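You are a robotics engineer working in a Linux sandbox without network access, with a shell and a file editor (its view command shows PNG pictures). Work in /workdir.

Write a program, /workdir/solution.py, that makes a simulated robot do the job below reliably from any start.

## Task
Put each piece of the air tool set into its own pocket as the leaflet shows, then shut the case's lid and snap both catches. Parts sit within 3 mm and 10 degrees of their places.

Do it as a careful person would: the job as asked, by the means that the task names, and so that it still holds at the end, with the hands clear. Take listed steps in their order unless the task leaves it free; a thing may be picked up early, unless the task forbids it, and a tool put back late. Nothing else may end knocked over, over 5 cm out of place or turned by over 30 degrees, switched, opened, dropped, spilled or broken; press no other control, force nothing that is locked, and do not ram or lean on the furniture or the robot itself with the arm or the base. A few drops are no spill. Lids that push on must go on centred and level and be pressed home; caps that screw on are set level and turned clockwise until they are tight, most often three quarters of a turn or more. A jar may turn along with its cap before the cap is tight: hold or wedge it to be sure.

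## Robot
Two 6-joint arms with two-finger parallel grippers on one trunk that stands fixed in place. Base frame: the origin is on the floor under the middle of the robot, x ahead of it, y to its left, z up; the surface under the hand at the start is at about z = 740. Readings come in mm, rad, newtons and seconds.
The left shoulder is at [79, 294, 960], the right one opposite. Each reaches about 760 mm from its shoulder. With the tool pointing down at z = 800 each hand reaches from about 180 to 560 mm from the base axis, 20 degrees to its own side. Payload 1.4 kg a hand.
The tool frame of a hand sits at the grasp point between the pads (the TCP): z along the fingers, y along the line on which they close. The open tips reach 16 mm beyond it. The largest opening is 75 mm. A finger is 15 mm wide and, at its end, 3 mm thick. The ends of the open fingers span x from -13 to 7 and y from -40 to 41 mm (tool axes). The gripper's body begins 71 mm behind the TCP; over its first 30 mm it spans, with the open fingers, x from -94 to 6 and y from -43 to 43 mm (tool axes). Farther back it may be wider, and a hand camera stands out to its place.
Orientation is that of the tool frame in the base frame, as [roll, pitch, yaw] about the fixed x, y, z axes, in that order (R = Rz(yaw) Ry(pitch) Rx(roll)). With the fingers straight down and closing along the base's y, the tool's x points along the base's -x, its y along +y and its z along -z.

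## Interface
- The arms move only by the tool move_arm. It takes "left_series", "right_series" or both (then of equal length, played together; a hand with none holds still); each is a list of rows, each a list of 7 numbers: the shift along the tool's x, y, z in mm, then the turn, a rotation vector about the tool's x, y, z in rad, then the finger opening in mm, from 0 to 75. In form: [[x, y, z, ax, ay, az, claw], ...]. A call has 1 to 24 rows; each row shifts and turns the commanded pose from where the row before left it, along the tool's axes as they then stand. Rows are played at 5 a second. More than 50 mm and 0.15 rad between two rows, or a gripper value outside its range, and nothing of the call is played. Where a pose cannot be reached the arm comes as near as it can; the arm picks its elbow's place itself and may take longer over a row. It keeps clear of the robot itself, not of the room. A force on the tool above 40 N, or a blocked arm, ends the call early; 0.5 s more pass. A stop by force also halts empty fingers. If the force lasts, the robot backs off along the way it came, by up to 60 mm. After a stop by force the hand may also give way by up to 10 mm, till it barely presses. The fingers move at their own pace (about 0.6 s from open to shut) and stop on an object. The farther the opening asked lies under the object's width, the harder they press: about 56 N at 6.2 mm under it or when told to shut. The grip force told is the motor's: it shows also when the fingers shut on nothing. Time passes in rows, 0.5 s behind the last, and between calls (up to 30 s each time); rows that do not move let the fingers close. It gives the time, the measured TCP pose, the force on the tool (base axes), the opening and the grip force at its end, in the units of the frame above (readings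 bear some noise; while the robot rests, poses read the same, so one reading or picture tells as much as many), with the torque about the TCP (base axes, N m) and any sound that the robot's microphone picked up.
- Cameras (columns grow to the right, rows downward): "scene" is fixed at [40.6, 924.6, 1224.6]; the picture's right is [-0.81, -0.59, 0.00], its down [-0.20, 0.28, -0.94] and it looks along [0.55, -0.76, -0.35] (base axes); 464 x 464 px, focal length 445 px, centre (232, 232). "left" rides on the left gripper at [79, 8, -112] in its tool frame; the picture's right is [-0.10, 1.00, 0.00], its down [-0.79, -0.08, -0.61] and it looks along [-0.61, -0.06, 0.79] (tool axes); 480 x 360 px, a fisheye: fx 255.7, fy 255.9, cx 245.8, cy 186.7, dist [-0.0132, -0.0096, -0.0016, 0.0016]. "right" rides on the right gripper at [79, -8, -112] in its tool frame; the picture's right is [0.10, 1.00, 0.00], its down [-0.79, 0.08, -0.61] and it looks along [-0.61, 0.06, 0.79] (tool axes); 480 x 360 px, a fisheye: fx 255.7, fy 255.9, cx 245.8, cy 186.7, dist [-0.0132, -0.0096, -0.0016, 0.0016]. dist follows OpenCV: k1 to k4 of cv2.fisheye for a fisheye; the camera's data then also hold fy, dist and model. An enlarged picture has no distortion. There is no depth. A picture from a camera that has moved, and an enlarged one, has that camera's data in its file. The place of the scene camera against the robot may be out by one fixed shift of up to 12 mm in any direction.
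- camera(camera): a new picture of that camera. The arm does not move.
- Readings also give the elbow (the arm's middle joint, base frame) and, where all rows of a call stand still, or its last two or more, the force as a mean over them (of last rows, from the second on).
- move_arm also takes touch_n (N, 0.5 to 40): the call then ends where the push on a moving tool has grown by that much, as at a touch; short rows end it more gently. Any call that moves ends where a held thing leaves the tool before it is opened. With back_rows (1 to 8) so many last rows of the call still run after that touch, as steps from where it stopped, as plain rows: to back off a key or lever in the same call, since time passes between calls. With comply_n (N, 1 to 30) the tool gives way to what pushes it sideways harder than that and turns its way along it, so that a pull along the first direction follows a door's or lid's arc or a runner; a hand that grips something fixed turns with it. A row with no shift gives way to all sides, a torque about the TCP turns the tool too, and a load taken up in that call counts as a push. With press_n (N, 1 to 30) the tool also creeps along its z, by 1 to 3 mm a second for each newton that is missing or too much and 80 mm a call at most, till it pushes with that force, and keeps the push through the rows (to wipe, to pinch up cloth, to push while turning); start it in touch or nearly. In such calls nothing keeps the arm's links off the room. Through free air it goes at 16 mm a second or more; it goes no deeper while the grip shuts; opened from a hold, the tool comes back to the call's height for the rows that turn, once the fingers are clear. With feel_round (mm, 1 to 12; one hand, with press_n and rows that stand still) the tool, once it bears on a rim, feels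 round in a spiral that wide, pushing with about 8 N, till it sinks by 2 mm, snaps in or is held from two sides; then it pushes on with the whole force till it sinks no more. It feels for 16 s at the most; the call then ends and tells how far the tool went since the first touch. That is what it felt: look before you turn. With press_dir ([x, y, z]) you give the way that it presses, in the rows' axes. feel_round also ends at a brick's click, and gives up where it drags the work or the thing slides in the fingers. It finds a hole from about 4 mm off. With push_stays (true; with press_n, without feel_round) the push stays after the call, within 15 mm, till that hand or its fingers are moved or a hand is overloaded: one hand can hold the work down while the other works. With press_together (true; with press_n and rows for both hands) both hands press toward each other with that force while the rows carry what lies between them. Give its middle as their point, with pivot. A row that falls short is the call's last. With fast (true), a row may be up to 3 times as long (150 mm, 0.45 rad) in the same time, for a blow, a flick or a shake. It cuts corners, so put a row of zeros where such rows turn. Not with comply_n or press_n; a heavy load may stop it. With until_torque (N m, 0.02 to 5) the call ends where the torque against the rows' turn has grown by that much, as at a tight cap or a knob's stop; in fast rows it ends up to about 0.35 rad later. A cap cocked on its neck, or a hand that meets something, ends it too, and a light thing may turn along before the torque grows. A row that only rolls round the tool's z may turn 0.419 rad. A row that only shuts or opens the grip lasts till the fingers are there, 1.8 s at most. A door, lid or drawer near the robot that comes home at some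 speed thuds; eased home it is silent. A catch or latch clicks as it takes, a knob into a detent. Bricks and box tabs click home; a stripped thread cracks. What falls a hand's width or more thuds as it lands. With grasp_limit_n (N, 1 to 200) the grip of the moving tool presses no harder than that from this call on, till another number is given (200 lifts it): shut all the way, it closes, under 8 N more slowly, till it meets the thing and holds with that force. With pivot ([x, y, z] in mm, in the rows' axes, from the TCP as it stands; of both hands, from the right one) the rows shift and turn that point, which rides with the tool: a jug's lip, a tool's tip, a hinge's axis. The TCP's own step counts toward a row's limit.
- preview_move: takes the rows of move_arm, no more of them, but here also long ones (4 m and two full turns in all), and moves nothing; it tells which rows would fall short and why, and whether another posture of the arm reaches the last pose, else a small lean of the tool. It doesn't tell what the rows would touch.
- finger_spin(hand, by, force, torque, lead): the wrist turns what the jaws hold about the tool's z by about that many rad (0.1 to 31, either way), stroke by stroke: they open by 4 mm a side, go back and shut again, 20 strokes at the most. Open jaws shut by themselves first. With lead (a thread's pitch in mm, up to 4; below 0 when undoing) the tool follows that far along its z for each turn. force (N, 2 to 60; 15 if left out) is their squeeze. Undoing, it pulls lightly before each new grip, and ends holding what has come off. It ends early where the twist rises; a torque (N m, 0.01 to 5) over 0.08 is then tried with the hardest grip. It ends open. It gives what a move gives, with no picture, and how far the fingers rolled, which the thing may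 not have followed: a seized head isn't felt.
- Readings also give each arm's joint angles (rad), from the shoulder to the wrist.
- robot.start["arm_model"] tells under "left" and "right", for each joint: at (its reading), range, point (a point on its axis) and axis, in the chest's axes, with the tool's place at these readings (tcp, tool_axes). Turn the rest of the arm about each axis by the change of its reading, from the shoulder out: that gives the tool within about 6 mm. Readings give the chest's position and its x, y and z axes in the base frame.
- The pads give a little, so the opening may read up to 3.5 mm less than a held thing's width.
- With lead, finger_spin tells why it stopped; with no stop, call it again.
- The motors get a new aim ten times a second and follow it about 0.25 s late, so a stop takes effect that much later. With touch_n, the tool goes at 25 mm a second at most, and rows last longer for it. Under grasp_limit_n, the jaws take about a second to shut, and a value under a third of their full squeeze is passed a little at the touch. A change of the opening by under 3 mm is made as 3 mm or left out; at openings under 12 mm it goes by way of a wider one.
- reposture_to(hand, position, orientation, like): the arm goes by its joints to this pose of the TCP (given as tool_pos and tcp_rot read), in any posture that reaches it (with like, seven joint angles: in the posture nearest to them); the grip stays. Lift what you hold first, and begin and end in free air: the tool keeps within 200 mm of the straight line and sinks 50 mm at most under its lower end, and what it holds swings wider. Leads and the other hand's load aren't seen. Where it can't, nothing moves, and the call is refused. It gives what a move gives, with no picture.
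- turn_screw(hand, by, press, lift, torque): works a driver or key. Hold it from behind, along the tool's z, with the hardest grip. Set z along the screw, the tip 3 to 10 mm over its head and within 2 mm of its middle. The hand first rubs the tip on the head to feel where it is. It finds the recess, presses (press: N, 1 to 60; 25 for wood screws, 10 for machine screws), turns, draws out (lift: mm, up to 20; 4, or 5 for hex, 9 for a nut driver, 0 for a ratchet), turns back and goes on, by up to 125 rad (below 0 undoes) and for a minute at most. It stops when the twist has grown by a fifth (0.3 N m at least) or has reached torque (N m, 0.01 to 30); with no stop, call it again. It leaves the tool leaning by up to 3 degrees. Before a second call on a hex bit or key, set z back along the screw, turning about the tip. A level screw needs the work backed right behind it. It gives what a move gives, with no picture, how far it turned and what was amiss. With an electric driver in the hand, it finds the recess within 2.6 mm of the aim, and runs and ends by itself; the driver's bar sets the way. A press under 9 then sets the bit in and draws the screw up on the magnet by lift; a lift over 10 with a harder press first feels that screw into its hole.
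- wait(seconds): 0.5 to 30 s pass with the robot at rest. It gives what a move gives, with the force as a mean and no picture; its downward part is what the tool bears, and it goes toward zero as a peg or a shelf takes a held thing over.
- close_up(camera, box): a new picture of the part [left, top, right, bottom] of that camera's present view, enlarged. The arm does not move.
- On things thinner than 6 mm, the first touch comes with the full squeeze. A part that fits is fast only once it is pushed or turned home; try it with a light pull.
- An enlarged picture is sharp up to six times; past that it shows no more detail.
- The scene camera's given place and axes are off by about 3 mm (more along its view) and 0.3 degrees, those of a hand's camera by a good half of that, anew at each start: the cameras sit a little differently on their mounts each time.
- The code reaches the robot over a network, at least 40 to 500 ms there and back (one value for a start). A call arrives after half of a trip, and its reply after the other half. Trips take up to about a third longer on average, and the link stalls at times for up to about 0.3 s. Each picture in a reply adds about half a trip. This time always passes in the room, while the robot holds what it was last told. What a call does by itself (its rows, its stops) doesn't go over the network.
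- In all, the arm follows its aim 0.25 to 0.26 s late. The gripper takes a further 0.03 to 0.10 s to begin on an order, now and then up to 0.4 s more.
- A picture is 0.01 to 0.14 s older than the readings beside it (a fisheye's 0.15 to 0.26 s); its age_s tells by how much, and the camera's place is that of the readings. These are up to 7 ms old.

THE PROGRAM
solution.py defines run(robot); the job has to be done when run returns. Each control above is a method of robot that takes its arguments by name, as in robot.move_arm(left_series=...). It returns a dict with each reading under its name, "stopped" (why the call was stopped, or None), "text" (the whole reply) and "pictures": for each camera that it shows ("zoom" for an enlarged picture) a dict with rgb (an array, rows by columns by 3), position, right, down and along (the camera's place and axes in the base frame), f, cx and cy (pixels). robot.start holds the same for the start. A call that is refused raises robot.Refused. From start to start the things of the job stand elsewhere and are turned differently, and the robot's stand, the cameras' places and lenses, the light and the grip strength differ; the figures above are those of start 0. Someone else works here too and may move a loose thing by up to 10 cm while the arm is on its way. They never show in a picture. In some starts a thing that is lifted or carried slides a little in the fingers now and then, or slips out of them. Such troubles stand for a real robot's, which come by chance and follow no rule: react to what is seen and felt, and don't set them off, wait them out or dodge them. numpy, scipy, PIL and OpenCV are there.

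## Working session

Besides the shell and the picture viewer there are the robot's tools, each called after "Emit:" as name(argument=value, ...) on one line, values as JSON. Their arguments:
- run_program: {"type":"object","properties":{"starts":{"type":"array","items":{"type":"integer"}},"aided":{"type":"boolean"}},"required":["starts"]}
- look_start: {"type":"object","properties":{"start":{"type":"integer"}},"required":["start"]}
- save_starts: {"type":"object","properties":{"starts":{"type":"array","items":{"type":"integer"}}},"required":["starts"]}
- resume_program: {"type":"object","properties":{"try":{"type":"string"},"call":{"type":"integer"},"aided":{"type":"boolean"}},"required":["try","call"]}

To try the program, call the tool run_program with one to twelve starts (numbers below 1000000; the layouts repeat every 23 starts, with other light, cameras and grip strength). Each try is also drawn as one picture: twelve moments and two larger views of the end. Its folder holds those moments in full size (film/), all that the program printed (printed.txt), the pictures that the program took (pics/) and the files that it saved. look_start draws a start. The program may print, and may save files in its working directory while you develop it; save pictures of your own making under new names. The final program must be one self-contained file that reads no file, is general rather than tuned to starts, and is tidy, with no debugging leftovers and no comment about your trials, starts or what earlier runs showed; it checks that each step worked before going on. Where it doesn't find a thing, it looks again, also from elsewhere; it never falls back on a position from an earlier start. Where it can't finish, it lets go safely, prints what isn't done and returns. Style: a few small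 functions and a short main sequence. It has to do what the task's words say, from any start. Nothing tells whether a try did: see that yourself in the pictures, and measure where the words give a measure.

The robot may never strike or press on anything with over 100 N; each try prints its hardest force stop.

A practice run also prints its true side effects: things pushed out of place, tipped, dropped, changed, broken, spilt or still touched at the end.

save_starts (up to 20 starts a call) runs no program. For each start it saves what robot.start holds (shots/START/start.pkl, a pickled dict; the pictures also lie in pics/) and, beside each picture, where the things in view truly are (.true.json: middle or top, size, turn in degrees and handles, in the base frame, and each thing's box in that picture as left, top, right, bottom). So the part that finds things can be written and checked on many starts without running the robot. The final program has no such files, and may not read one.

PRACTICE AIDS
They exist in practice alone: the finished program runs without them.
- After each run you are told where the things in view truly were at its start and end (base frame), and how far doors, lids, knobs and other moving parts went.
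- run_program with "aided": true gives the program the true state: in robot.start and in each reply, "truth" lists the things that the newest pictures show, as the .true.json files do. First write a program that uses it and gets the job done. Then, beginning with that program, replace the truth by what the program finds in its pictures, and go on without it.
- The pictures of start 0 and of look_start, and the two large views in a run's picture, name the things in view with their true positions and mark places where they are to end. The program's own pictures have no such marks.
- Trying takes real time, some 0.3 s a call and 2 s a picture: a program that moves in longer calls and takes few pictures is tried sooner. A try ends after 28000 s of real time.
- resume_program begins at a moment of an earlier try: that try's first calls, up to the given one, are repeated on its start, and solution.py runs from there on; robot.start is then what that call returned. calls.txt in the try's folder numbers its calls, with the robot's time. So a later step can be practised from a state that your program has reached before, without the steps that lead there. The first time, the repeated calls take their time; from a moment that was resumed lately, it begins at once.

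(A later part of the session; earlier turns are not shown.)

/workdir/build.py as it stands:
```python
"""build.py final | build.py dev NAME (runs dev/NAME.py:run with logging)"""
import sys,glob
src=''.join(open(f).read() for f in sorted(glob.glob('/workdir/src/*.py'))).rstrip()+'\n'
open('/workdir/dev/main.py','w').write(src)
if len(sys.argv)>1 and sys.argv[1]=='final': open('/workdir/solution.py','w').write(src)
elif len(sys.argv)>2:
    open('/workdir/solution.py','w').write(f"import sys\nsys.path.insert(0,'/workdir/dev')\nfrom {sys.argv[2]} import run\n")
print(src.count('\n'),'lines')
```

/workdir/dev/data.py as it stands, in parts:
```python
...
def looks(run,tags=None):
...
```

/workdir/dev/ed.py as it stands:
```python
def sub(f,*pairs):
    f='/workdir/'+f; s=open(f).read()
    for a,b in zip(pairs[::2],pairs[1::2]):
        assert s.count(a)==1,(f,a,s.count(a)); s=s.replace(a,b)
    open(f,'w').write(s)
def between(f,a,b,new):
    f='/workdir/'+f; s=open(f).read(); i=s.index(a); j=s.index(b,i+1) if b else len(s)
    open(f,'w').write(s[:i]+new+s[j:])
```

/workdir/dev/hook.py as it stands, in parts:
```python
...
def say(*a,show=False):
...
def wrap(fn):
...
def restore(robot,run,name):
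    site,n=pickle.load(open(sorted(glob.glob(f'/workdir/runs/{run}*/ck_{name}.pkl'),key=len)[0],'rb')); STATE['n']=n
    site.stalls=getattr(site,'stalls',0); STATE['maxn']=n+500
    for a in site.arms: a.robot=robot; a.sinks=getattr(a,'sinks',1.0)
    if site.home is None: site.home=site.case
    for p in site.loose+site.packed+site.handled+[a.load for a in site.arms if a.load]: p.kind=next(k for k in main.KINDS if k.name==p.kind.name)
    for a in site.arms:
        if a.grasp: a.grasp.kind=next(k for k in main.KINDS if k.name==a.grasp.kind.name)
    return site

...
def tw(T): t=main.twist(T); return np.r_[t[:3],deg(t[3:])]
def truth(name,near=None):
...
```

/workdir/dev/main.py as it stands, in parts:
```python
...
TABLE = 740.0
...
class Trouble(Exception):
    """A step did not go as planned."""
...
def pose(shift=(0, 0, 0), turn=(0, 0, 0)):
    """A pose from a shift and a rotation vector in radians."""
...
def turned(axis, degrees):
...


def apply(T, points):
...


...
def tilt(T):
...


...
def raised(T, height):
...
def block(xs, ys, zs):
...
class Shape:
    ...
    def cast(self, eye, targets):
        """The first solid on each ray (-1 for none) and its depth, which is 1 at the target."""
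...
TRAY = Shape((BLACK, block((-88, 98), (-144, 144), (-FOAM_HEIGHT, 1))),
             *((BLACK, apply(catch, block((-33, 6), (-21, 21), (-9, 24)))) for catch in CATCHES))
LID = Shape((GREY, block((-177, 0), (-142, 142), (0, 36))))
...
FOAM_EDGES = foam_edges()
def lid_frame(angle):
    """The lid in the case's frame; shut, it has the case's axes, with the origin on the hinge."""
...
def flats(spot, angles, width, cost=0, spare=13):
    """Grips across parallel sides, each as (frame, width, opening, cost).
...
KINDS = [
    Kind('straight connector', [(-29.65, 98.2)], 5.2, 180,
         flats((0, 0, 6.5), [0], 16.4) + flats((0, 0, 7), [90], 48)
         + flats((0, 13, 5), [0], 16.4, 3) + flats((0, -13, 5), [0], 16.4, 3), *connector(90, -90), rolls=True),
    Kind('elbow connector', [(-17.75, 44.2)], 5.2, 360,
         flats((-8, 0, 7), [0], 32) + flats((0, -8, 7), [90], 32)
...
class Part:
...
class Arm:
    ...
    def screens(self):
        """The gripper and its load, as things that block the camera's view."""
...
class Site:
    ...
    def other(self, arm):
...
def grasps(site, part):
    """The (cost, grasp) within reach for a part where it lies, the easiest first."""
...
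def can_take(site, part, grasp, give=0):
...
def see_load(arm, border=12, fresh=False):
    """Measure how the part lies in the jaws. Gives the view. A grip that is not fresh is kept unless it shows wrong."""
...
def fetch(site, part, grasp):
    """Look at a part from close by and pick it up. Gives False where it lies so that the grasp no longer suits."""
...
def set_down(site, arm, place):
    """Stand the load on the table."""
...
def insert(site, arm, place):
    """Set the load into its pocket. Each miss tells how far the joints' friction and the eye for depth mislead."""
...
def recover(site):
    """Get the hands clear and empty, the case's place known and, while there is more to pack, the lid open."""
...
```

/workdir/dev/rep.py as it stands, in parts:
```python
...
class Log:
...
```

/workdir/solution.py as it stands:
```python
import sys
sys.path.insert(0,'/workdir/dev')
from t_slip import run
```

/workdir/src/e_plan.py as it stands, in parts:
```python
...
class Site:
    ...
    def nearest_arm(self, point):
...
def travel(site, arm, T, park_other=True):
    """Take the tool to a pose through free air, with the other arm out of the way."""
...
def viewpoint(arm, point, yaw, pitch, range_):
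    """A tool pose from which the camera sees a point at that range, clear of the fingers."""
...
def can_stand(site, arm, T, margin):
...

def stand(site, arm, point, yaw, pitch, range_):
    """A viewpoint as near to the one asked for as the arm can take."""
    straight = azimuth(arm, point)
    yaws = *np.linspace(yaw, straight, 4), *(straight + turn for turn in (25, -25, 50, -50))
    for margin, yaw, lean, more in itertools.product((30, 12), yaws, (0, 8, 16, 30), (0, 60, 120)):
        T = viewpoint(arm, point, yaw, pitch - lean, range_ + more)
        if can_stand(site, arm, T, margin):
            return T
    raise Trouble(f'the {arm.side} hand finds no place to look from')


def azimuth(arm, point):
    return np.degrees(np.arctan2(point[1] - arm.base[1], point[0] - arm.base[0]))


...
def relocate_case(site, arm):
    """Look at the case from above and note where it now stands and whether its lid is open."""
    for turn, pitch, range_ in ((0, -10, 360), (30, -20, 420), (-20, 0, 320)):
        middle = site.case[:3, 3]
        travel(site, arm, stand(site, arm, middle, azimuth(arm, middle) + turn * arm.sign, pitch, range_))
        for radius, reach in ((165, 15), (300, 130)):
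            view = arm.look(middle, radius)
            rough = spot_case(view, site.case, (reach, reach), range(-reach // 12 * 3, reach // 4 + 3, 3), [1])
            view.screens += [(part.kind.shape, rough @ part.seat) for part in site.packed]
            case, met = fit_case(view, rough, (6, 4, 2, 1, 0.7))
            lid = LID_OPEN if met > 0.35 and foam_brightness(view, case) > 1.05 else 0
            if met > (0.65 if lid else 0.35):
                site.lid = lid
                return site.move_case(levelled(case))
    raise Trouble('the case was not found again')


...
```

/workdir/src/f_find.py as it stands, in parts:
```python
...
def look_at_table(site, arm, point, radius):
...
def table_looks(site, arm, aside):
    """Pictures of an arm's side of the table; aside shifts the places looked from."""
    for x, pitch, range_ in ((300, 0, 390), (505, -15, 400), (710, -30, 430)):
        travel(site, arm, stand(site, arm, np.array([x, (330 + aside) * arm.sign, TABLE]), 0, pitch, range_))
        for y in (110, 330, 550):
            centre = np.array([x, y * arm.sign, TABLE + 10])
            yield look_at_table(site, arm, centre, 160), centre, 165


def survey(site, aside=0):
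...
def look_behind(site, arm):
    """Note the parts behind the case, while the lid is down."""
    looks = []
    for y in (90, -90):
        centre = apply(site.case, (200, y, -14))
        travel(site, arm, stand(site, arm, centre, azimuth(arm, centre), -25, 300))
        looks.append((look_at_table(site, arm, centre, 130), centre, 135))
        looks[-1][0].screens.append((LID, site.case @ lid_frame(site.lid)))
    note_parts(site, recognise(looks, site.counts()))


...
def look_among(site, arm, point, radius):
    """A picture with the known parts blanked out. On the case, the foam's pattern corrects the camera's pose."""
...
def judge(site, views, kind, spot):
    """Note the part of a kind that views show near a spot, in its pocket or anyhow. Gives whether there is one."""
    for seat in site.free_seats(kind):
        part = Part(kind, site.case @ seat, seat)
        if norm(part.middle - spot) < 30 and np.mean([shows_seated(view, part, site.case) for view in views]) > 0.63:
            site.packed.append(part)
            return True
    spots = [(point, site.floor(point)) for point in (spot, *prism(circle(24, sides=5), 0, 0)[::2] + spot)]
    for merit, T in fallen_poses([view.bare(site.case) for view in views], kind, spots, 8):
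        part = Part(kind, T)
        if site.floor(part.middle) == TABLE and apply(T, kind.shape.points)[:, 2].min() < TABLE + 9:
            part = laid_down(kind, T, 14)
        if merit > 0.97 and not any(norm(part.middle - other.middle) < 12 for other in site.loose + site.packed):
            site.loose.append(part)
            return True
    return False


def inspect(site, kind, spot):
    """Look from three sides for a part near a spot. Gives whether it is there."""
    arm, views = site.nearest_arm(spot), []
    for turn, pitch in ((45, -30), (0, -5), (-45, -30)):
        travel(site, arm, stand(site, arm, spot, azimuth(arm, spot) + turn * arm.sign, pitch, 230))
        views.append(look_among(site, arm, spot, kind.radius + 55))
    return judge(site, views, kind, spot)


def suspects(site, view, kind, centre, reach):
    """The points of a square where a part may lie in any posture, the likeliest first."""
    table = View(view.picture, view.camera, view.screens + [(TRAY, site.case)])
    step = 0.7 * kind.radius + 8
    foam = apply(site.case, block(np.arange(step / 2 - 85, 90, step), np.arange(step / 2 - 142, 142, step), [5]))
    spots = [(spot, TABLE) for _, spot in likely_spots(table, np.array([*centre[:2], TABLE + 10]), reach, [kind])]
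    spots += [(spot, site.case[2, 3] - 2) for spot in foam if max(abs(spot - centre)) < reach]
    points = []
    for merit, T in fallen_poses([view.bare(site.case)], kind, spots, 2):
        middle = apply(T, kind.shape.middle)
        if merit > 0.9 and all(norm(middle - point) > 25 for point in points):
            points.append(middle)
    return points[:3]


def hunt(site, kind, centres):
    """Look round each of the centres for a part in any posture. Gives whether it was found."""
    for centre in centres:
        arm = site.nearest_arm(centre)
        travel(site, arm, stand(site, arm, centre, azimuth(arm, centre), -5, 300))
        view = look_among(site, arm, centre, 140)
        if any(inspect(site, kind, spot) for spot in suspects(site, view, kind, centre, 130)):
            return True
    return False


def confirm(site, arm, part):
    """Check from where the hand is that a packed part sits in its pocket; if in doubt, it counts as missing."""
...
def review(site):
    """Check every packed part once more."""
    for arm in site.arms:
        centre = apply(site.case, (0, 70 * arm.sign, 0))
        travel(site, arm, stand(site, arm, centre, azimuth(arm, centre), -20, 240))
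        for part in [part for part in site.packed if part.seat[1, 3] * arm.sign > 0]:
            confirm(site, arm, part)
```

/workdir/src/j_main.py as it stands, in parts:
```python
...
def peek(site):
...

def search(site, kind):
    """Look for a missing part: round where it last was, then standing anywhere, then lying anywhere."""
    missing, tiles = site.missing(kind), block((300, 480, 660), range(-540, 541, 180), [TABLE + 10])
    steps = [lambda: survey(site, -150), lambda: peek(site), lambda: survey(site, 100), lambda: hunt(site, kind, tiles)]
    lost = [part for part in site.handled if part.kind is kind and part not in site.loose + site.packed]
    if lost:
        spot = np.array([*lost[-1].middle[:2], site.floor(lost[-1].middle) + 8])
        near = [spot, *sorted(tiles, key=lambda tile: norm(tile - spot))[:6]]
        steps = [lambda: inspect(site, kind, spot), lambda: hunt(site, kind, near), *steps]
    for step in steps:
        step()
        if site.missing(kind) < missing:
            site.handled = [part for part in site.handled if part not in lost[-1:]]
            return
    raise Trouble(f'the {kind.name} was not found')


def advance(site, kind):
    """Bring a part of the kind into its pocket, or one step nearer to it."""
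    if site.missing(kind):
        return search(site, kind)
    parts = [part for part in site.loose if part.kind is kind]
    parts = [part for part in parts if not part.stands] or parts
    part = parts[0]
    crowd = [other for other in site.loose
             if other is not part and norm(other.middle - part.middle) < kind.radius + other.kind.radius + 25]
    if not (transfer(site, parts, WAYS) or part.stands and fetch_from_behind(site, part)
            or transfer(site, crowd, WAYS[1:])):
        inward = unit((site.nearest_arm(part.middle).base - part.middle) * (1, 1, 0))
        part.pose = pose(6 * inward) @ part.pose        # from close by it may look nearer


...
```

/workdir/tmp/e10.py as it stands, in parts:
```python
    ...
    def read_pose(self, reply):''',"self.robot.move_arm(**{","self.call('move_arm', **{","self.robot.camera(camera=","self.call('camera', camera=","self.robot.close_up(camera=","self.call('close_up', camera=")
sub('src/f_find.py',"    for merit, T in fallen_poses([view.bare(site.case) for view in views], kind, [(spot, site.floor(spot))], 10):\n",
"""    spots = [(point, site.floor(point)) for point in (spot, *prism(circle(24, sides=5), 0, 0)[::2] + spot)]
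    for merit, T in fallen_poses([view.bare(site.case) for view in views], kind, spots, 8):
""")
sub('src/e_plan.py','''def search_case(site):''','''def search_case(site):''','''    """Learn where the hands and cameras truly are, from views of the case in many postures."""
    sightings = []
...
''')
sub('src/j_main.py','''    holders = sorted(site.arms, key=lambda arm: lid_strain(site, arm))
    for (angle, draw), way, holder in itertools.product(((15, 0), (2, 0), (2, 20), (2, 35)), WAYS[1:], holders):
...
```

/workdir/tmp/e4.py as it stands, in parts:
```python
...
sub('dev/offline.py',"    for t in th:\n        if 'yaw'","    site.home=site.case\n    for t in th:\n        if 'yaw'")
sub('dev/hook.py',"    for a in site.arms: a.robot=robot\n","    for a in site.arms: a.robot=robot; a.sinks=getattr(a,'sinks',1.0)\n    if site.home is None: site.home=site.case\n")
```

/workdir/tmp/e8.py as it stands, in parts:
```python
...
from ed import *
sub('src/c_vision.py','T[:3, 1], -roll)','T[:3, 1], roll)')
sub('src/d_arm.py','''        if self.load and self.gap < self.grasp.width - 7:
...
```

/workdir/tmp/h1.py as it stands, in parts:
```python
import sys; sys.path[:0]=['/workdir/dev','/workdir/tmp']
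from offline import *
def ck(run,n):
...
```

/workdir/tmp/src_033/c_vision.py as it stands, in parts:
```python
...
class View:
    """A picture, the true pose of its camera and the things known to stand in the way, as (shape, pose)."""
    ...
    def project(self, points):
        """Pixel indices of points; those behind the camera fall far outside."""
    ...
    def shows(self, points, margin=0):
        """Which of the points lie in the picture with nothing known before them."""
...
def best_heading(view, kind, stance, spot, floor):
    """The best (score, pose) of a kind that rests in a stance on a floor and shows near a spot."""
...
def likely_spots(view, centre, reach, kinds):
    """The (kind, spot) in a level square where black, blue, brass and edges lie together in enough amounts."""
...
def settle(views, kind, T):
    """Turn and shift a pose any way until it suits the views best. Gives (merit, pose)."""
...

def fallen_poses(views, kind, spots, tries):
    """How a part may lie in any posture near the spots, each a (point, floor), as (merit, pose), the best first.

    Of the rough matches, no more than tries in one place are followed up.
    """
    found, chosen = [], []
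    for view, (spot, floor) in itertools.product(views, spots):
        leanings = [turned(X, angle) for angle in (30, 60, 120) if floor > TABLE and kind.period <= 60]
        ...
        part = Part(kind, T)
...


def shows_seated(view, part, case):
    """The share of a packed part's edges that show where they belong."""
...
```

```bash
cd /workdir && export OMP_NUM_THREADS=1 OPENBLAS_NUM_THREADS=1 && cat > tmp/e1.py <<'E'
import sys; sys.path.insert(0,'/workdir/dev')
from ed import *
between('src/c_vision.py','def fallen_poses(','def shows_seated(','''def shows_through(view, case, shape, T):
    """The share of the foam's edges that show although a shape at that pose would hide them."""
    sides = np.array([apply(case, FOAM_EDGES[0] + way * FOAM_EDGES[2]) for way in (1.5, -1.5)])
    hidden = shape.cast(apply(inv(T), view.eye), apply(inv(T), sides.reshape(-1, 3)))[1] < 1
    sides = sides[:, hidden.reshape(2, -1).all(0)]
    cols, rows = view.project(sides[:, view.shows(sides[0], 9)]).round().astype(int).transpose(2, 0, 1)
    foam, pocket = view.rgb[..., 1].take(rows * view.size[0] + cols, mode='clip')
    return np.sum((foam > 0.8 * view.wood[1]) & (pocket < 0.7 * foam)) / (len(foam) + 5)


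def fallen_poses(views, case, kind, spots, tries):
    """How a part may lie in any posture near the spots, each a (point, floor), as (merit, pose), the best first.

    Of the rough matches, no more than tries in one place are followed up.
    """
    bare, found, chosen = [view.bare(case) for view in views], [], []
    doubt = lambda T: np.mean([shows_through(view, case, kind.shape, T) for view in views])
    for view, (spot, floor) in itertools.product(bare, spots):
        leanings = [turned(X, angle) for angle in (30, 60, 120) if floor > TABLE and kind.period <= 60]
        found += [best_heading(view, kind, stance, spot, floor) for stance in kind.stances + leanings]
    found = [(score - 0.4 * doubt(T), Part(kind, T)) for score, T in found if score > 0.15]
    for _, part in sorted(found, key=merit_of, reverse=True):
        if sum(norm(part.middle - other.middle) < 25 for other in chosen) < tries:
            chosen.append(part)
    settled = [settle(bare, kind, part.pose) for part in chosen[:16]]
    return sorted(((merit - 0.7 * doubt(T), T) for merit, T in settled), key=merit_of, reverse=True)


''')
sub('src/f_find.py',"fallen_poses([view.bare(site.case) for view in views], kind, spots, 8)","fallen_poses(views, site.case, kind, spots, 8)")
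between('src/f_find.py','def suspects(','def hunt(','''def suspects(site, view, kind, centre, reach):
    """The points of a square where a part may lie in any posture: the likeliest on the table and on the case."""
    table, step = View(view.picture, view.camera, view.screens + [(TRAY, site.case)]), 0.7 * kind.radius + 8
    foam = apply(site.case, block(np.arange(step / 2 - 85, 90, step), np.arange(step / 2 - 142, 142, step), [5]))
    on_table = [(spot, TABLE) for _, spot in likely_spots(table, np.array([*centre[:2], TABLE + 10]), reach, [kind])]
    on_foam = [(spot, site.case[2, 3] - 2) for spot in foam if max(abs(spot - centre)) < reach]
    found = []
    for spots, least in ((on_table, 0.72), (on_foam, 0.88)):
        limit = len(found) + 3
        for merit, T in fallen_poses([view], site.case, kind, spots, 2):
            middle = apply(T, kind.shape.middle)
            if merit > least and len(found) < limit and all(norm(middle - point) > 25 for _, point in found):
                found.append((merit - least, middle))
    return [point for _, point in sorted(found, key=merit_of, reverse=True)]


''')
E
./py tmp/e1.py && python3 build.py; cat > tmp/h4.py <<'E'
from rep import *
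from h1 import ck
import time
L=Log('033_start17'); site=ck('033_start17',278); k=KINDS[5]
class FakeArm:
    def __init__(s,v): s.v=v
    def look(s,*a): return s.v
_fp=main.fallen_poses
def fp(*a): r=_fp(*a); print('   ',[(round(float(m),2),apply(T,k.shape.middle).round(),round(tilt(T))) for m,T in r[:3]]); return r
main.fallen_poses=fp
for pic,c in((126,(312.6,-152.6,748)),(136,(300,-180,750)),(146,(300,0,750)),(156,(480,-180,750)),(176,(480,0,750))):
    c=np.array(c); v=look_among(site,FakeArm(L.view(pic)),c,140); t=time.time(); print(pic,main.suspects(site,v,k,c,130),round(time.time()-t))
for pic,c in((135,(339.1,-105.7,783.3)),(139,(343.4,-103.1,773.6)),(152,(386,-94,775.5)),(509,(393.5,-108.7,784.1))):
    c=np.array(c); print(pic,main.judge(site,[look_among(site,FakeArm(L.view(p)),c,0) for p in range(pic-2,pic+1)],k,c))
E
(./py tmp/h4.py > tmp/o1.txt 2>&1 & ./py tmp/f2.py c 2 3 5 11 14 19 22 23 26 30 35 44 > tmp/o2.txt 2>&1; wait); cat tmp/o1.txt tmp/o2.txt
```

```text
1911 lines
    [(0.89, array([ 265., -206.,  748.]), 119), (0.81, array([253., -56., 761.]), 6), (0.76, array([ 267., -202.,  759.]), 31)]
    [(1.17, array([342., -64., 773.]), 150), (1.16, array([ 382., -105.,  783.]), 41), (1.14, array([ 339., -106.,  783.]), 38)]
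126 [array([341.6, -64.4, 773. ]), array([ 382. , -105.2,  782.9]), array([ 339.2, -106.1,  782.9]), array([ 265.3, -205.7,  748.2]), array([253.2, -55.9, 761.2]), array([ 330.3, -283.3,  758.6])] 10
    [(0.99, array([255., -55., 743.]), 139), (0.88, array([ 267., -205.,  748.]), 99), (0.86, array([253., -57., 761.]), 1)]
    [(1.09, array([ 338., -108.,  782.]), 39), (0.84, array([ 339., -110.,  784.]), 39), (0.73, array([ 382., -109.,  783.]), 45)]
136 [array([255.1, -55.2, 742.9]), array([ 337.6, -108.3,  782.4]), array([ 267.1, -205.4,  748.3]), array([ 328.2, -285.4,  757.6])] 6
    [(0.77, array([250., -43., 759.]), 33), (0.72, array([177.,   4., 747.]), 97), (0.3, array([ 197., -155.,  749.]), 93)]
    [(1.14, array([336.,  71., 775.]), 124), (0.98, array([383., -47., 783.]), 47), (0.98, array([336.,  54., 777.]), 128)]
146 [array([336.3,  70.8, 775.4]), array([383.2, -47.1, 782.6]), array([340.2, -86.5, 782.2]), array([250.4, -43. , 758.6])] 15
    [(0.72, array([ 468., -126.,  748.]), 89), (0.7, array([ 610., -111.,  750.]), 92)]
    [(0.95, array([ 352., -113.,  783.]), 32), (0.93, array([ 394., -109.,  783.]), 22), (0.93, array([395., -73., 783.]), 37)]
156 [array([ 351.8, -113.1,  783. ]), array([ 393.6, -109.2,  783.4]), array([394.5, -73. , 783.3]), array([ 468.4, -126.1,  748.4])] 8
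    [(0.5, array([589., -88., 748.]), 69)]
    [(0.99, array([383.,  43., 783.]), 11), (0.88, array([457., 117., 777.]), 156), (0.88, array([384.,  48., 778.]), 42)]
176 [array([383.4,  43.4, 783.1]), array([456.6, 116.9, 776.7])] 19
    [(0.78, array([405., -96., 754.]), 130), (0.58, array([357., -98., 757.]), 132), (0.51, array([357., -98., 756.]), 132)]
135 False
    [(0.49, array([356., -98., 757.]), 131), (0.48, array([356., -98., 756.]), 131), (0.48, array([356., -98., 756.]), 131)]
139 False
    [(0.6, array([401., -96., 759.]), 133), (0.21, array([389., -99., 771.]), 50), (0.17, array([389., -99., 771.]), 50)]
152 False
    [(0.61, array([402., -95., 758.]), 132), (0.54, array([402., -97., 758.]), 131), (0.53, array([402., -97., 757.]), 131)]
509 False
2 steel t 90 z 8 | [np.float64(0.87)] ['4', '102', '108'] 8s | True  1.23 t92 z8 > t90 z8 d4  7s
3 steel t 90 z 8 | [np.float64(1.02)] ['4', '23', '124', '113', '85'] 9s | True  1.23 t91 z7 > t90 z9 d2 alt 0.80 11s
5 dial  t 0 z 36 | [np.float64(1.28)] ['2', '119'] 7s | True  1.37 t1 z35 > t1 z35 d1 alt 1.19 14s
11 tee c t 0 z 32 | [np.float64(1.44)] ['5'] 5s | True  1.53 t1 z32 > t1 z32 d5 alt 1.35 7s
14 steel t 90 z 8 | [] ['7', '86', '60'] 2s | True  1.25 t89 z6 > t90 z8 d6 alt 0.57 8s
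19 strai t 64 z 30 | [np.float64(1.07)] ['4', '120', '33'] 4s | True  1.40 t3 z29 > t3 z29 d4  6s
22 steel t 92 z 30 | [np.float64(1.12)] ['132', '51', '124'] 15s | True  1.03 t91 z31 > t91 z31 d4 alt 0.64 16s
23 steel t 81 z 28 | [np.float64(1.08)] ['127', '53', '99', '5'] 15s | True  1.02 t93 z25 > t93 z25 d2 alt 0.30 14s
26 strai t 0 z 32 | [np.float64(1.31)] ['8', '66'] 3s | True  1.50 t1 z32 > t1 z32 d7  6s
30 steel t 33 z 29 | [np.float64(1.19)] ['105', '56', '27'] 12s | True  1.01 t34 z29 > t34 z29 d0 alt 0.72 14s
35 elbow t 0 z 32 | [np.float64(1.22)] ['5'] 4s | True  1.35 t0 z31 > t0 z31 d3 alt 0.81 8s
44 steel t 90 z 8 | [np.float64(1.08)] ['2', '128', '108', '130', '207', '75'] 13s | True  1.06 t94 z4 > t90 z9 d4 alt 0.57 12s
```

```bash
cd /workdir && export OMP_NUM_THREADS=1 OPENBLAS_NUM_THREADS=1 && grep -n "stand(" src/*.py && cat > tmp/e1.py <<'E'
import sys; sys.path.insert(0,'/workdir/dev')
from ed import *
between('src/e_plan.py','def stand(','def azimuth(','''def face(site, arm, point, turn, pitch, range_):
    """Go to look at a point, as nearly as can be from that turn round it. Gives whether there is such a place."""
    turns = *np.linspace(turn, 0, 4), 25, -25, 50, -50
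    for margin, turn, lean, more in itertools.product((30, 12), turns, (0, 8, 16, 30), (0, 60, 120)):
        T = viewpoint(arm, point, azimuth(arm, point) + turn * arm.sign, pitch - lean, range_ + more)
        if can_stand(site, arm, T, margin):
            travel(site, arm, T)
            return True
    return False


''')
sub('src/e_plan.py','''        travel(site, arm, stand(site, arm, middle, azimuth(arm, middle) + turn * arm.sign, pitch, range_))
        for radius, reach in ((165, 15), (300, 130)):
''','''        for radius, reach in ((165, 15), (300, 130)) if face(site, arm, middle, turn, pitch, range_) else ():
''')
sub('src/f_find.py','''        travel(site, arm, stand(site, arm, np.array([x, (330 + aside) * arm.sign, TABLE]), 0, pitch, range_))
        for y in (110, 330, 550):
''','''        middle = np.array([x, (330 + aside) * arm.sign, TABLE])
        for y in (110, 330, 550) if face(site, arm, middle, -azimuth(arm, middle) * arm.sign, pitch, range_) else ():
''','''        travel(site, arm, stand(site, arm, centre, azimuth(arm, centre), -25, 300))
        looks.append((look_at_table(site, arm, centre, 130), centre, 135))
        looks[-1][0].screens.append((LID, site.case @ lid_frame(site.lid)))
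''','''        if face(site, arm, centre, 0, -25, 300):
            looks.append((look_at_table(site, arm, centre, 130), centre, 135))
            looks[-1][0].screens.append((LID, site.case @ lid_frame(site.lid)))
''','''    arm, views = site.nearest_arm(spot), []
    for turn, pitch in ((45, -30), (0, -5), (-45, -30)):
        travel(site, arm, stand(site, arm, spot, azimuth(arm, spot) + turn * arm.sign, pitch, 230))
        views.append(look_among(site, arm, spot, kind.radius + 55))
    return judge(site, views, kind, spot)
''','''    arm = site.nearest_arm(spot)
    views = [look_among(site, arm, spot, kind.radius + 55)
             for turn, pitch in ((45, -30), (0, -5), (-45, -30)) if face(site, arm, spot, turn, pitch, 230)]
    return bool(views) and judge(site, views, kind, spot)
''','''        travel(site, arm, stand(site, arm, centre, azimuth(arm, centre), -5, 300))
        view = look_among(site, arm, centre, 140)
        if any(inspect(site, kind, spot) for spot in suspects(site, view, kind, centre, 130)):
            return True
''','''        if face(site, arm, centre, 0, -5, 300):
            view = look_among(site, arm, centre, 140)
            if any(inspect(site, kind, spot) for spot in suspects(site, view, kind, centre, 130)):
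                return True
''','''        centre = apply(site.case, (0, 70 * arm.sign, 0))
        travel(site, arm, stand(site, arm, centre, azimuth(arm, centre), -20, 240))
        for part in [part for part in site.packed if part.seat[1, 3] * arm.sign > 0]:
            confirm(site, arm, part)
''','''        if face(site, arm, apply(site.case, (0, 70 * arm.sign, 0)), 0, -20, 240):
            for part in [part for part in site.packed if part.seat[1, 3] * arm.sign > 0]:
                confirm(site, arm, part)
''','merit > 0.97 and','merit > 0.92 and')
between('src/j_main.py','def search(','def advance(','''def search(site, kind):
    """Look for a missing part: round where it last was, then standing anywhere, then lying anywhere."""
    missing, tiles = site.missing(kind), block((300, 480, 660), range(-540, 541, 180), [TABLE + 10])
    steps = [lambda: survey(site, -150), lambda: peek(site), lambda: survey(site, 100), lambda: hunt(site, kind, tiles)]
    lost = [part for part in site.handled if part.kind is kind and part not in site.loose + site.packed]
    if lost:
        last = np.array([*lost[-1].middle[:2], site.floor(lost[-1].middle) + 8])
        foam = apply(site.case, block((-55, 0, 55), (-105, -35, 35, 105), [8]))
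        near, foam = (sorted(points, key=lambda point: norm(point - last)) for points in (tiles, foam))
        steps = [lambda: inspect(site, kind, last), lambda: hunt(site, kind, [last, *near[:4]]),
                 lambda: any(inspect(site, kind, spot) for spot in foam if norm(spot - last) < 200),
                 lambda: hunt(site, kind, near[4:9]), *steps]
    for step in steps:
        step()
        if site.missing(kind) < missing:
            site.handled = [part for part in site.handled if part not in lost[-1:]]
            return
    raise Trouble(f'the {kind.name} was not found')


''')
E
./py tmp/e1.py && python3 build.py;  X="case met" W=200 ./n 033_start17 100 275 | grep -v -e "again pic" | sed -n 1,50p;  X="case met" W=200 ./n 033_start10 0 700 | grep -B6 -A3 -e "missed" -e slipped
```

```text
src/e_plan.py:182:def can_stand(site, arm, T, margin):
src/e_plan.py:187:def stand(site, arm, point, yaw, pitch, range_):
src/e_plan.py:193:        if can_stand(site, arm, T, margin):
src/e_plan.py:223:        travel(site, arm, stand(site, arm, middle, azimuth(arm, middle) + turn * arm.sign, pitch, range_))
src/e_plan.py:271:            T = next((T for T in stands if can_stand(site, arm, T, 45)), None)
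src/f_find.py:37:        travel(site, arm, stand(site, arm, np.array([x, (330 + aside) * arm.sign, TABLE]), 0, pitch, range_))
src/f_find.py:52:        travel(site, arm, stand(site, arm, centre, azimuth(arm, centre), -25, 300))
src/f_find.py:120:        travel(site, arm, stand(site, arm, spot, azimuth(arm, spot) + turn * arm.sign, pitch, 230))
src/f_find.py:145:        travel(site, arm, stand(site, arm, centre, azimuth(arm, centre), -5, 300))
src/f_find.py:164:        travel(site, arm, stand(site, arm, centre, azimuth(arm, centre), -20, 240))
1911 lines
[104] SEATED pic 51 elbow connector met 0.85 [-0.5 -0.8 0. ] mid [-25.7 36.3 3.1] TRUE [-23. 36. 3.] yaw 0 tilt 0 case [402.0, 
[106] PICK tee connector left [260.3 389.8 748.2] z0 -0.03 yaw -79 pitch 0 tilt 0 w 32 t 226.10
[112] load pic 54 met 0.96 n 1 gap 31.60 grip [ 1. -0.6 0.1 0. 0.3 -1.6]
[112] INSERT yaw -90 pitch 0 q [0.67, 0.9, 1.32, 0.92, 1.57, -0.89] z -5.20
[114] load pic 55 met 0.89 n 2 gap 31.60 grip [ 1. -0.6 0.1 0. 0.3 -1.6]
[118] load pic 57 met 0.87 n 2 gap 31.60 grip [ 1.2 -0.6 -0.2 0. 0.3 -1.6]
[124] SEATED pic 59 tee connector met 0.89 [ 0.1 1.1 -0. ] mid [18.1 41.2 3.1] TRUE [21. 42. 3.] yaw 0 tilt 0 case [402.0, 0.0
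[133] JUDGE pic 64 tire chuck [378.3 347.4 748. ] False [(0.73, 5), (0.67, 7), (0.58, 1)] loose [] TRUE [426.0, 433.0, 749.0] 169
[135] SUSPECTS pic 65 tire chuck [378.3 347.4 748. ] [] []
[137] SUSPECTS pic 66 tire chuck [300. 360. 750.] [(1.28, 1)] [array([405.6, 449.5, 750.5])]
[143] JUDGE pic 69 tire chuck [405.6 449.5 750.5] True [(1.51, 1), (1.49, 1), (1.48, 0)] loose [] TRUE [426.0, 433.0, 749.0] 169
[145] PICK tire chuck left [407.3 449.3 749.1] z0 0.10 yaw 66 pitch 0 tilt 0 w 12 t 309.50
[151] load pic 72 met 1.00 n 1 gap 11.60 grip [-0.9 -0.2 -1.5 -0. -0.2 -0.2]
[151] INSERT yaw -88 pitch 0 q [0.74, 0.64, 1.81, 0.69, 1.57, -0.8] z -3.38
[153] reply: None ['heard: thud']
[153] FORCED DROP tire chuck [414.7 213.3 884.4]
[153] >> Setback: the tire chuck was let go.
[155] RELOCATE pic 73 left met 0.99 [404.3 15.4] 2.07
[161] JUDGE pic 76 tire chuck [414.7 213.3 748. ] True [(1.49, 0), (1.49, 0), (1.48, 0)] loose [] TRUE [435.0, 210.0, 749.0] 128
[163] PICK tire chuck left [424.7 226.7 749.1] z0 0.10 yaw -14 pitch -15 tilt 0 w 12 t 352.10
[169] load pic 79 met 1.00 n 1 gap 11.20 grip [-0.2 -0.4 0.5 0. 0.4 0. ]
[169] INSERT yaw -88 pitch -15 q [0.64, 0.5, 2.03, 0.44, 1.36, -0.88] z -5.28
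[171] load pic 80 met 0.85 n 2 gap 11.20 grip [-0.2 -0.4 0.5 0. 0.4 0. ]
[189] SEATED pic 82 tire chuck met 0.63 [ 0.2 1.5 -0.9] mid [-61.6 72.7 3. ] TRUE [-60. 74. 6.] yaw 1 tilt 117 case [401.0
[191] PICK blow gun left [520.6 250.8 751. ] z0 -0.01 yaw -82 pitch -15 tilt 0 w 13.60 t 416.90
[199] load pic 85 met 0.69 n 36 gap 21.00 grip [ 0.4 -0. 1.6 -0.1 0.3 0.4]
[199] SET DOWN [512.2 333.8] -90.00 tilt 0
[201] load pic 86 met 0.70 n 2 gap 21.00 grip [ 0.4 -0. 1.6 -0.1 0.3 0.4]
[206] PICK blow gun left [512.7 364.8 751. ] z0 -0.09 yaw -104 pitch -15 tilt 0 w 21.70 t 453.60
[212] load pic 89 met 0.82 n 1 gap 22.20 grip [-1.6 0.2 0.3 0.2 1.1 -0.3]
[212] INSERT yaw -13 pitch -16 q [0.46, 0.63, 1.81, 0.43, 1.64, 0.23] z -7.94
[214] reply: None ['heard: thud']
[214] FORCED DROP blow gun [440.2 240.7 844. ]
[214] >> Setback: the blow gun was let go.
[216] RELOCATE pic 90 left met 0.99 [403.4 15.8] 2.26
[222] JUDGE pic 93 blow gun [440.2 240.7 748. ] True [(1.52, 3), (1.51, 3), (1.46, 3)] loose [] TRUE [450.0, 265.0, 751.0] 0
[224] PICK blow gun left [438. 283.1 751. ] z0 -0.02 yaw -79 pitch -15 tilt 0 w 21.70 t 509.80
[230] load pic 96 met 0.82 n 1 gap 22.20 grip [-1. 0.2 1.3 0.4 1.2 -0. ]
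[230] INSERT yaw -12 pitch -16 q [0.46, 0.62, 1.82, 0.42, 1.65, 0.24] z -9.00
[232] load pic 97 met 0.73 n 2 gap 22.20 grip [-1. 0.2 1.3 0.4 1.2 -0. ]
[240] SEATED pic 100 blow gun met 0.80 [-0. 0.7 0.3] mid [30.6 63.2 2. ] TRUE [34. 64. 2.] yaw 0 tilt 0 case [401.0, 0.0
[265] SURVEY pic 118 (-150,) {} missing []
[267] PICK steel nipple right [ 305.8 -173.8 760.5] z0 -0.00 yaw 24 pitch 0 tilt 0 w 16.40 t 569.70
[273] load pic 121 met 0.92 n 1 gap 15.60 grip [-3.6 0.7 0.6 0.1 -0.4 0.2]
[273] INSERT yaw 62 pitch 0 q [0.75, 0.93, 1.28, 0.94, 1.57, -0.34] z -10.00
[275] reply: None ['heard: thud']
[275] FORCED DROP steel nipple [ 312.6 -152.6 844. ]
[275] >> Setback: the steel nipple was let go.
[145] load pic 67 met 0.98 n 1 gap 11.50 grip [ 0.2 -0.2 -0. -0. 0. -0.3]
[145] INSERT yaw -92 pitch 0 q [0.78, 0.94, 1.26, 0.94, 1.57, -0.82] z -4.88
[147] load pic 68 met 1.00 n 2 gap 11.50 grip [ 0.2 -0.2 -0. -0. 0. -0.3]
[153] SEATED pic 70 tire chuck met 0.97 [-1. 1.1 -0.1] mid [-61.6 72.7 3. ] TRUE [-59. 74. 4.] yaw 0 tilt 9 case [451.0, 
[155] again pic 71 blow gun (array([-2.5, -4.1, 0. ]), -1)
[155] PICK blow gun left [633.2 130.7 750.8] z0 -0.15 yaw -46 pitch -51 tilt 0 w 13.60 t 325.60
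[163] >> Setback: the jaws missed the blow gun.
[166] RELOCATE pic 73 left met 0.99 [452.8 -61.8] -1.67
[168] again pic 74 blow gun (array([-5.1, 2.7, 0. ]), 2)
[168] PICK blow gun left [628.1 133.4 750.8] z0 -0.10 yaw -44 pitch -53 tilt 0 w 13.60 t 358.60
[176] load pic 76 met 0.81 n 28 gap 21.10 grip [7. 0.4 0.4 0.5 1.4 0.5]
[176] SET DOWN [505.2 223.8] -90.00 tilt 0
[177] reply: stopped in row 3 (left hand): the held thing left the tool; the commanded pose is now the measured one ['stopped in row 3 (left hand): the held thing left the tool; the commanded pose is 
[177] >> Setback: the blow gun slipped out of the jaws.
[180] RELOCATE pic 77 left met 0.99 [452.9 -61.5] -1.69
[186] JUDGE pic 80 blow gun [603.8 157.9 748. ] True [(1.61, 1), (1.61, 1), (1.61, 1)] loose [] TRUE [622.0, 149.0, 751.0] 0
[189] RELOCATE pic 81 right met 0.99 [453.4 -62.4] -1.50
```

```bash
cd /workdir && for f in runs/02[4-9]*/notes.txt runs/03*/notes.txt; do grep -A3 "PICK blow gun.*w 13.6" $f | grep -v "case met" | sed "s|^|$(echo $f | cut -d/ -f2) |" | sed 's/  */ /g' | cut -c1-130; done | head -60; W=160 ./n 033_start17 169 189
```

```text
024_start2 [144] PICK blow gun left [598.1 468.7 750.9] z0 -0.08 yaw -37 pitch -28 w 13.60 t 324.30
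024_start2 [151] load pic 66 met 0.68 n 36 gap 12.90 grip [-2.8 -0.1 -2.4 -0.2 -0.9 -0.8]
024_start2 [151] SET DOWN [503.9 427.8] -60.00
024_start2 [153] load pic 67 met 0.78 n 1 gap 12.90 grip [-2.8 -0.1 -2.4 -0.2 -0.9 -0.8]
025_start02 [188] PICK blow gun left [599.7 467.6 751.1] z0 0.00 yaw -36 pitch -28 w 13.60 t 406.10
025_start02 [195] load pic 80 met 0.63 n 36 gap 12.90 grip [ 0.1 -0.1 -0.4 0. -0.3 -0.3]
025_start02 [195] SET DOWN [528.2 392.8] -60.00
025_start02 [197] load pic 81 met 0.71 n 36 gap 12.90 grip [ 0.1 -0.1 -0.4 0. -0.3 -0.3]
025_start9 [155] PICK blow gun left [594.4 285.6 751. ] z0 0.00 yaw -33 pitch -15 w 13.60 t 276.10
025_start9 [162] >> Setback: the jaws missed the blow gun.
025_start9 [162] checkpoint 162 162
025_start9 [163] checkpoint 163 163
025_start9 --
025_start9 [165] PICK blow gun left [594.6 286. 751. ] z0 0.00 yaw -33 pitch -15 w 13.60 t 290.40
025_start9 [172] load pic 72 met 0.62 n 36 gap 21.10 grip [-1.5 0.2 -2.8 -0.2 -1. 0.6]
025_start9 [172] SET DOWN [524.6 278.8] -90.00
025_start9 [174] load pic 73 met 0.72 n 36 gap 21.10 grip [-1.5 0.2 -2.8 -0.2 -1. 0.6]
027_start1 [165] PICK blow gun left [638.5 368.9 750.9] z0 0.00 yaw -49 pitch -28 w 13.60 t 386.70
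027_start1 [170] reply: stopped in row 7 (left hand): the held thing left the tool; the commanded pose is now the measured one ['s
027_start1 [170] >> Setback: the blow gun slipped out of the jaws.
027_start1 [170] checkpoint 170 170
027_start1 --
027_start1 [205] PICK blow gun left [634.2 365.5 751.1] z0 0.00 yaw -46 pitch -28 w 13.60 t 479.70
027_start1 [213] load pic 99 met 0.70 n 36 gap 12.80 grip [-0. 0.3 -2. 0.1 -0.2 -0.2]
027_start1 [213] SET DOWN [540.3 392.8] -60.00
027_start1 [215] load pic 100 met 0.68 n 36 gap 12.80 grip [-0. 0.3 -2. 0.1 -0.2 -0.2]
027_start22 [167] PICK blow gun left [653.1 316.9 750.9] z0 0.00 yaw -23 pitch -44 w 13.60 t 357.50
027_start22 [175] load pic 73 met 0.75 n 36 gap 12.80 grip [-0.8 0.3 -0.2 1.8 0.9 1.5]
027_start22 [175] SET DOWN [516.9 392.8] -60.00
027_start22 [177] load pic 74 met 0.71 n 36 gap 12.80 grip [-0.8 0.3 -0.2 1.8 0.9 1.5]
029_start1 [164] PICK blow gun left [637.7 375.6 750.9] z0 0.00 yaw -49 pitch -28 w 13.60 t 409.10
029_start1 [172] >> Setback: the jaws missed the blow gun.
029_start1 [172] checkpoint 172 172
029_start1 [175] RELOCATE pic 76 left met 1.00 [510.6 80.5] 3.35
029_start1 --
029_start1 [177] PICK blow gun left [646.8 372.2 750.8] z0 0.00 yaw -48 pitch -28 w 13.60 t 450.20
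029_start1 [185] load pic 79 met 0.65 n 36 gap 13.20 grip [-2.9 0.4 -5.2 -0.5 -0.9 -0.6]
029_start1 [185] SET DOWN [544.1 392.8] -60.00
029_start1 [187] load pic 80 met 0.80 n 1 gap 13.20 grip [-3.4 0.5 -6.9 0.2 4.4 0.2]
029_start22 [176] PICK blow gun left [656.3 315.6 750.9] z0 0.00 yaw -22 pitch -44 w 13.60 t 397.40
029_start22 [182] >> Setback: the jaws missed the blow gun.
029_start22 [182] checkpoint 182 182
029_start22 [185] RELOCATE pic 75 left met 0.99 [503.9 101.7] 0.19
029_start22 --
029_start22 [187] PICK blow gun left [662.7 315.2 750.9] z0 0.00 yaw -21 pitch -50 w 13.60 t 422.80
029_start22 [193] load pic 78 met 0.85 n 1 gap 12.80 grip [ 2.9 -0.1 -1.5 0.4 0.5 0.4]
029_start22 [193] SET DOWN [518. 392.8] -60.00
029_start22 [194] reply: stopped in row 6 (left hand): the held thing left the tool; the commanded pose is now the measured one ['
029_start22 --
029_start22 [225] PICK blow gun left [610.7 347.4 751. ] z0 0.00 yaw -11 pitch -28 w 13.60 t 497.70
029_start22 [232] load pic 100 met 0.70 n 36 gap 12.80 grip [-4.7 0.1 -0.7 -0.3 -0.5 -0.5]
029_start22 [232] SET DOWN [518. 392.8] -60.00
029_start22 [234] load pic 101 met 0.72 n 36 gap 12.80 grip [-4.7 0.1 -0.7 -0.3 -0.5 -0.5]
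030_start1 [157] PICK blow gun left [637.8 377. 750.9] z0 0.00 yaw -49 pitch -28 w 13.60 t 414.20
030_start1 [164] load pic 70 met 0.70 n 36 gap 12.80 grip [ 0.4 0.5 1.7 0.4 -0.1 0.8]
030_start1 [164] SET DOWN [499.5 392.8] -60.00
030_start1 [166] load pic 71 met 0.69 n 2 gap 12.80 grip [ 0.4 0.5 1.7 0.4 -0.1 0.8]
030_start13 [168] PICK blow gun left [705.7 256.1 751. ] z0 0.00 yaw -37 pitch -44 w 13.60 t 417.30
030_start13 [176] load pic 75 met 0.90 n 1 gap 12.80 grip [-4.3 0.1 -2.3 -0.2 0.3 0.1]
030_start13 [176] SET DOWN [562.4 282.8] -60.00
[169] load pic 79 met 1.00 n 1 gap 11.20 grip [-0.2 -0.4 0.5 0. 0.4 0. ]
[169] INSERT yaw -88 pitch -15 q [0.64, 0.5, 2.03, 0.44, 1.36, -0.88] z -5.28
[171] load pic 80 met 0.85 n 2 gap 11.20 grip [-0.2 -0.4 0.5 0. 0.4 0. ]
[171] case met 0.95 miss [ 4.1 -0. 19.1 0.4 -0.2 -0.3] z 13.87 znom 14.45 mid [-57.4 72.6 22.9] TRUE [-55. 73. 24.] yaw 0 tilt 121 case [402.0
[173] case met 0.92 miss [ 0.7 0.8 1.3 0.1 -0.1 0.3] z -3.96 znom -3.38 mid [-60.8 73.5 5. ] TRUE [-58. 74. 6.] yaw 1 tilt 121 case [402.0
[189] SEATED pic 82 tire chuck met 0.63 [ 0.2 1.5 -0.9] mid [-61.6 72.7 3. ] TRUE [-60. 74. 6.] yaw 1 tilt 117 case [401.0
```

```bash
cd /workdir && for f in runs/02[0-9]*/notes.txt runs/03*/notes.txt; do awk -v r=$(echo $f | cut -d/ -f2) '/PICK/{p=$0; l=""} /load pic/{l=$0} /slipped out/{print r, $1, substr(p,1,60), substr(p,index(p,"pitch"),40), "|", substr(l,index(l,"gap"))}' $f | sed 's/  */ /g'; done; ls -d runs/02[0-9]* runs/03* | wc -l; for r in 027_start1 029_start22; do cat runs/$r/printed.txt | tail -3; done; grep -h "PICK blow gun" runs/02[4-9]*/notes.txt runs/03*/notes.txt | grep -c "w 21.7"
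```

```text
025_start5 [395] [387] PICK dial gauge right [ 628.6 -126.5 752. ] z0 0.00 y pitch -37 w 50 t 689.00 | gap 47.60 grip [ 2.9 0.4 -1.7 0.3 0.9 0.5]
027_start1 [170] [165] PICK blow gun left [638.5 368.9 750.9] z0 0.00 yaw -49 pitch -28 w 13.60 t 386.70 | 
029_start22 [194] [187] PICK blow gun left [662.7 315.2 750.9] z0 0.00 yaw -21 pitch -50 w 13.60 t 422.80 | gap 12.80 grip [ 2.9 -0.1 -1.5 0.4 0.5 0.4]
030_start19 [391] [384] PICK dial gauge right [ 566.9 -250.6 752.1] z0 0.00 y pitch -37 w 50 t 802.40 | gap 47.30 grip [ 1.3 -0.2 -0.7 0.1 0.7 0.1]
031_start8 [140] [135] PICK tire chuck left [407.7 355.9 749. ] z0 0.00 yaw 3 pitch 0 w 12 t 316.80 | 
031_start8 [152] [145] PICK blow gun left [545.7 311.3 751.1] z0 0.00 yaw -73 pitch -15 w 21.70 t 341.90 | gap 22.30 grip [ 0. 0.6 0.7 0.4 1.2 -0.2]
033_start10 [177] [168] PICK blow gun left [628.1 133.4 750.8] z0 -0.10 yaw -4 pitch -53 tilt 0 w 13.60 t 358.60 | gap 21.10 grip [7. 0.4 0.4 0.5 1.4 0.5]
46
>> Setback: no way to get at the dial gauge.
main.Trouble: too many setbacks
real 573.03 cpu 114.92 calls 334 pics 143
>> Setback: the blow gun slipped out of the jaws.
>> Setback: the blow gun does not go into its pocket.
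real 1157.27 cpu 213.03 calls 682 pics 269
49
```

```bash
cd /workdir && ls runs/030_start1/ck_* runs/029_start22/ck_* | sed 's/.*runs.//' | tr '\n' ' '; cat > tmp/e1.py <<'E'
import sys; sys.path.insert(0,'/workdir/dev')
from ed import *
sub('dev/hook.py',"site.stalls=getattr(site,'stalls',0); ","site.handled=getattr(site,'handled',[]); ")
E
./py tmp/e1.py; cat > dev/t_gun.py <<'E'
"""try nozzle grips on the gun"""
from hook import *
from main import *
import main
def go(robot):
    site=restore(robot,'030_start1',os.environ.get('CK','155') if 0 else CK); k=KINDS[4]; rng=np.random.default_rng(1)
    for i,(y,w,z) in enumerate([(-20,7.8,5),(-20,7.8,5),(-26,7.8,5),(-17,7.8,5),(-20,7.8,8),(-7,13.6,5),(-12,13.6,5),(-7,13.6,9)]):
        k.grips=flats((0,y,z),[0],w)[:1]; part=next(p for p in site.loose if p.kind is k); site.stalls=0
        try:
            opts=[g for c,g in grasps(site,part) if can_take(site,part,g)]
            steep=[g for g in opts if tilt(part.pose@g.hold)<180-(40 if i%2 else 10)]
            g=(steep or opts)[0]; was=part.pose; say('TRY',y,w,z,show=True)
            if not fetch(site,part,g): say('no fetch',show=True); continue
            arm=g.arm; t=lambda: (truth('blow gun') or {})
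            say('  held gap',arm.gap,'grip',tw(arm.grip@g.hold),'tilt',t().get('tilt'),show=True)
            T=arm.tool; travel(site,arm,pose((-90,0,80))@T); travel(site,arm,raised(T,10)); see_load(arm)
            say('  after gap',arm.gap,'grip',tw(arm.grip@g.hold),'tilt',t().get('tilt'),show=True)
            set_down(site,arm,pose((-3,0,0))@was)
        except Trouble as e:
            say('TROUBLE',e,show=True); recover(site)
            if site.missing(k): search(site,k)
CK='154'
run=wrap(go)
E
grep -n "^\[15[0-9]\]" runs/030_start1/notes.txt | cut -c1-100
```

```text
029_start22/ck_106.pkl 029_start22/ck_126.pkl 029_start22/ck_140.pkl 029_start22/ck_153.pkl 029_start22/ck_173.pkl 029_start22/ck_182.pkl 029_start22/ck_185.pkl 029_start22/ck_194.pkl 029_start22/ck_197.pkl 029_start22/ck_222.pkl 029_start22/ck_237.pkl 029_start22/ck_303.pkl 029_start22/ck_311.pkl 029_start22/ck_368.pkl 029_start22/ck_388.pkl 029_start22/ck_414.pkl 029_start22/ck_434.pkl 029_start22/ck_467.pkl 029_start22/ck_496.pkl 029_start22/ck_561.pkl 029_start22/ck_588.pkl 029_start22/ck_612.pkl 029_start22/ck_631.pkl 029_start22/ck_653.pkl 029_start22/ck_67.pkl 029_start22/ck_85.pkl 030_start1/ck_104.pkl 030_start1/ck_120.pkl 030_start1/ck_138.pkl 030_start1/ck_155.pkl 030_start1/ck_169.pkl 030_start1/ck_185.pkl 030_start1/ck_209.pkl 030_start1/ck_229.pkl 030_start1/ck_247.pkl 030_start1/ck_265.pkl 030_start1/ck_275.pkl 030_start1/ck_279.pkl 030_start1/ck_287.pkl 030_start1/ck_289.pkl 030_start1/ck_291.pkl 030_start1/ck_293.pkl 030_start1/ck_295.pkl 030_start1/ck_69.pkl 030_start1/ck_88.pkl 42:[150]     case met 0.92 miss [-1.3 -1.  -2.6 -0.3  0.1  0.1] z -5.86 znom -5.90 mid [-62.9  71.7 
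43:[155]   SEATED pic 67 tire chuck met 0.78 [-0.2 -0.7 -0.1] mid [-61.6  72.7   3. ] TRUE [-60.  71
44:[155] checkpoint 155 155
45:[157]   again pic 68 blow gun (array([ 3.8,  1. , -0.1]), 0)
46:[157] PICK blow gun left [637.8 377.  750.9] z0 0.00 yaw -49 pitch -28 w 13.60 t 414.20
```

```bash
cd /workdir && sed -i "s/^CK='154'/CK='155'/; s/os.environ.get('CK','155') if 0 else CK/CK/" dev/t_gun.py && python3 build.py dev t_gun
```

```text
1911 lines
```

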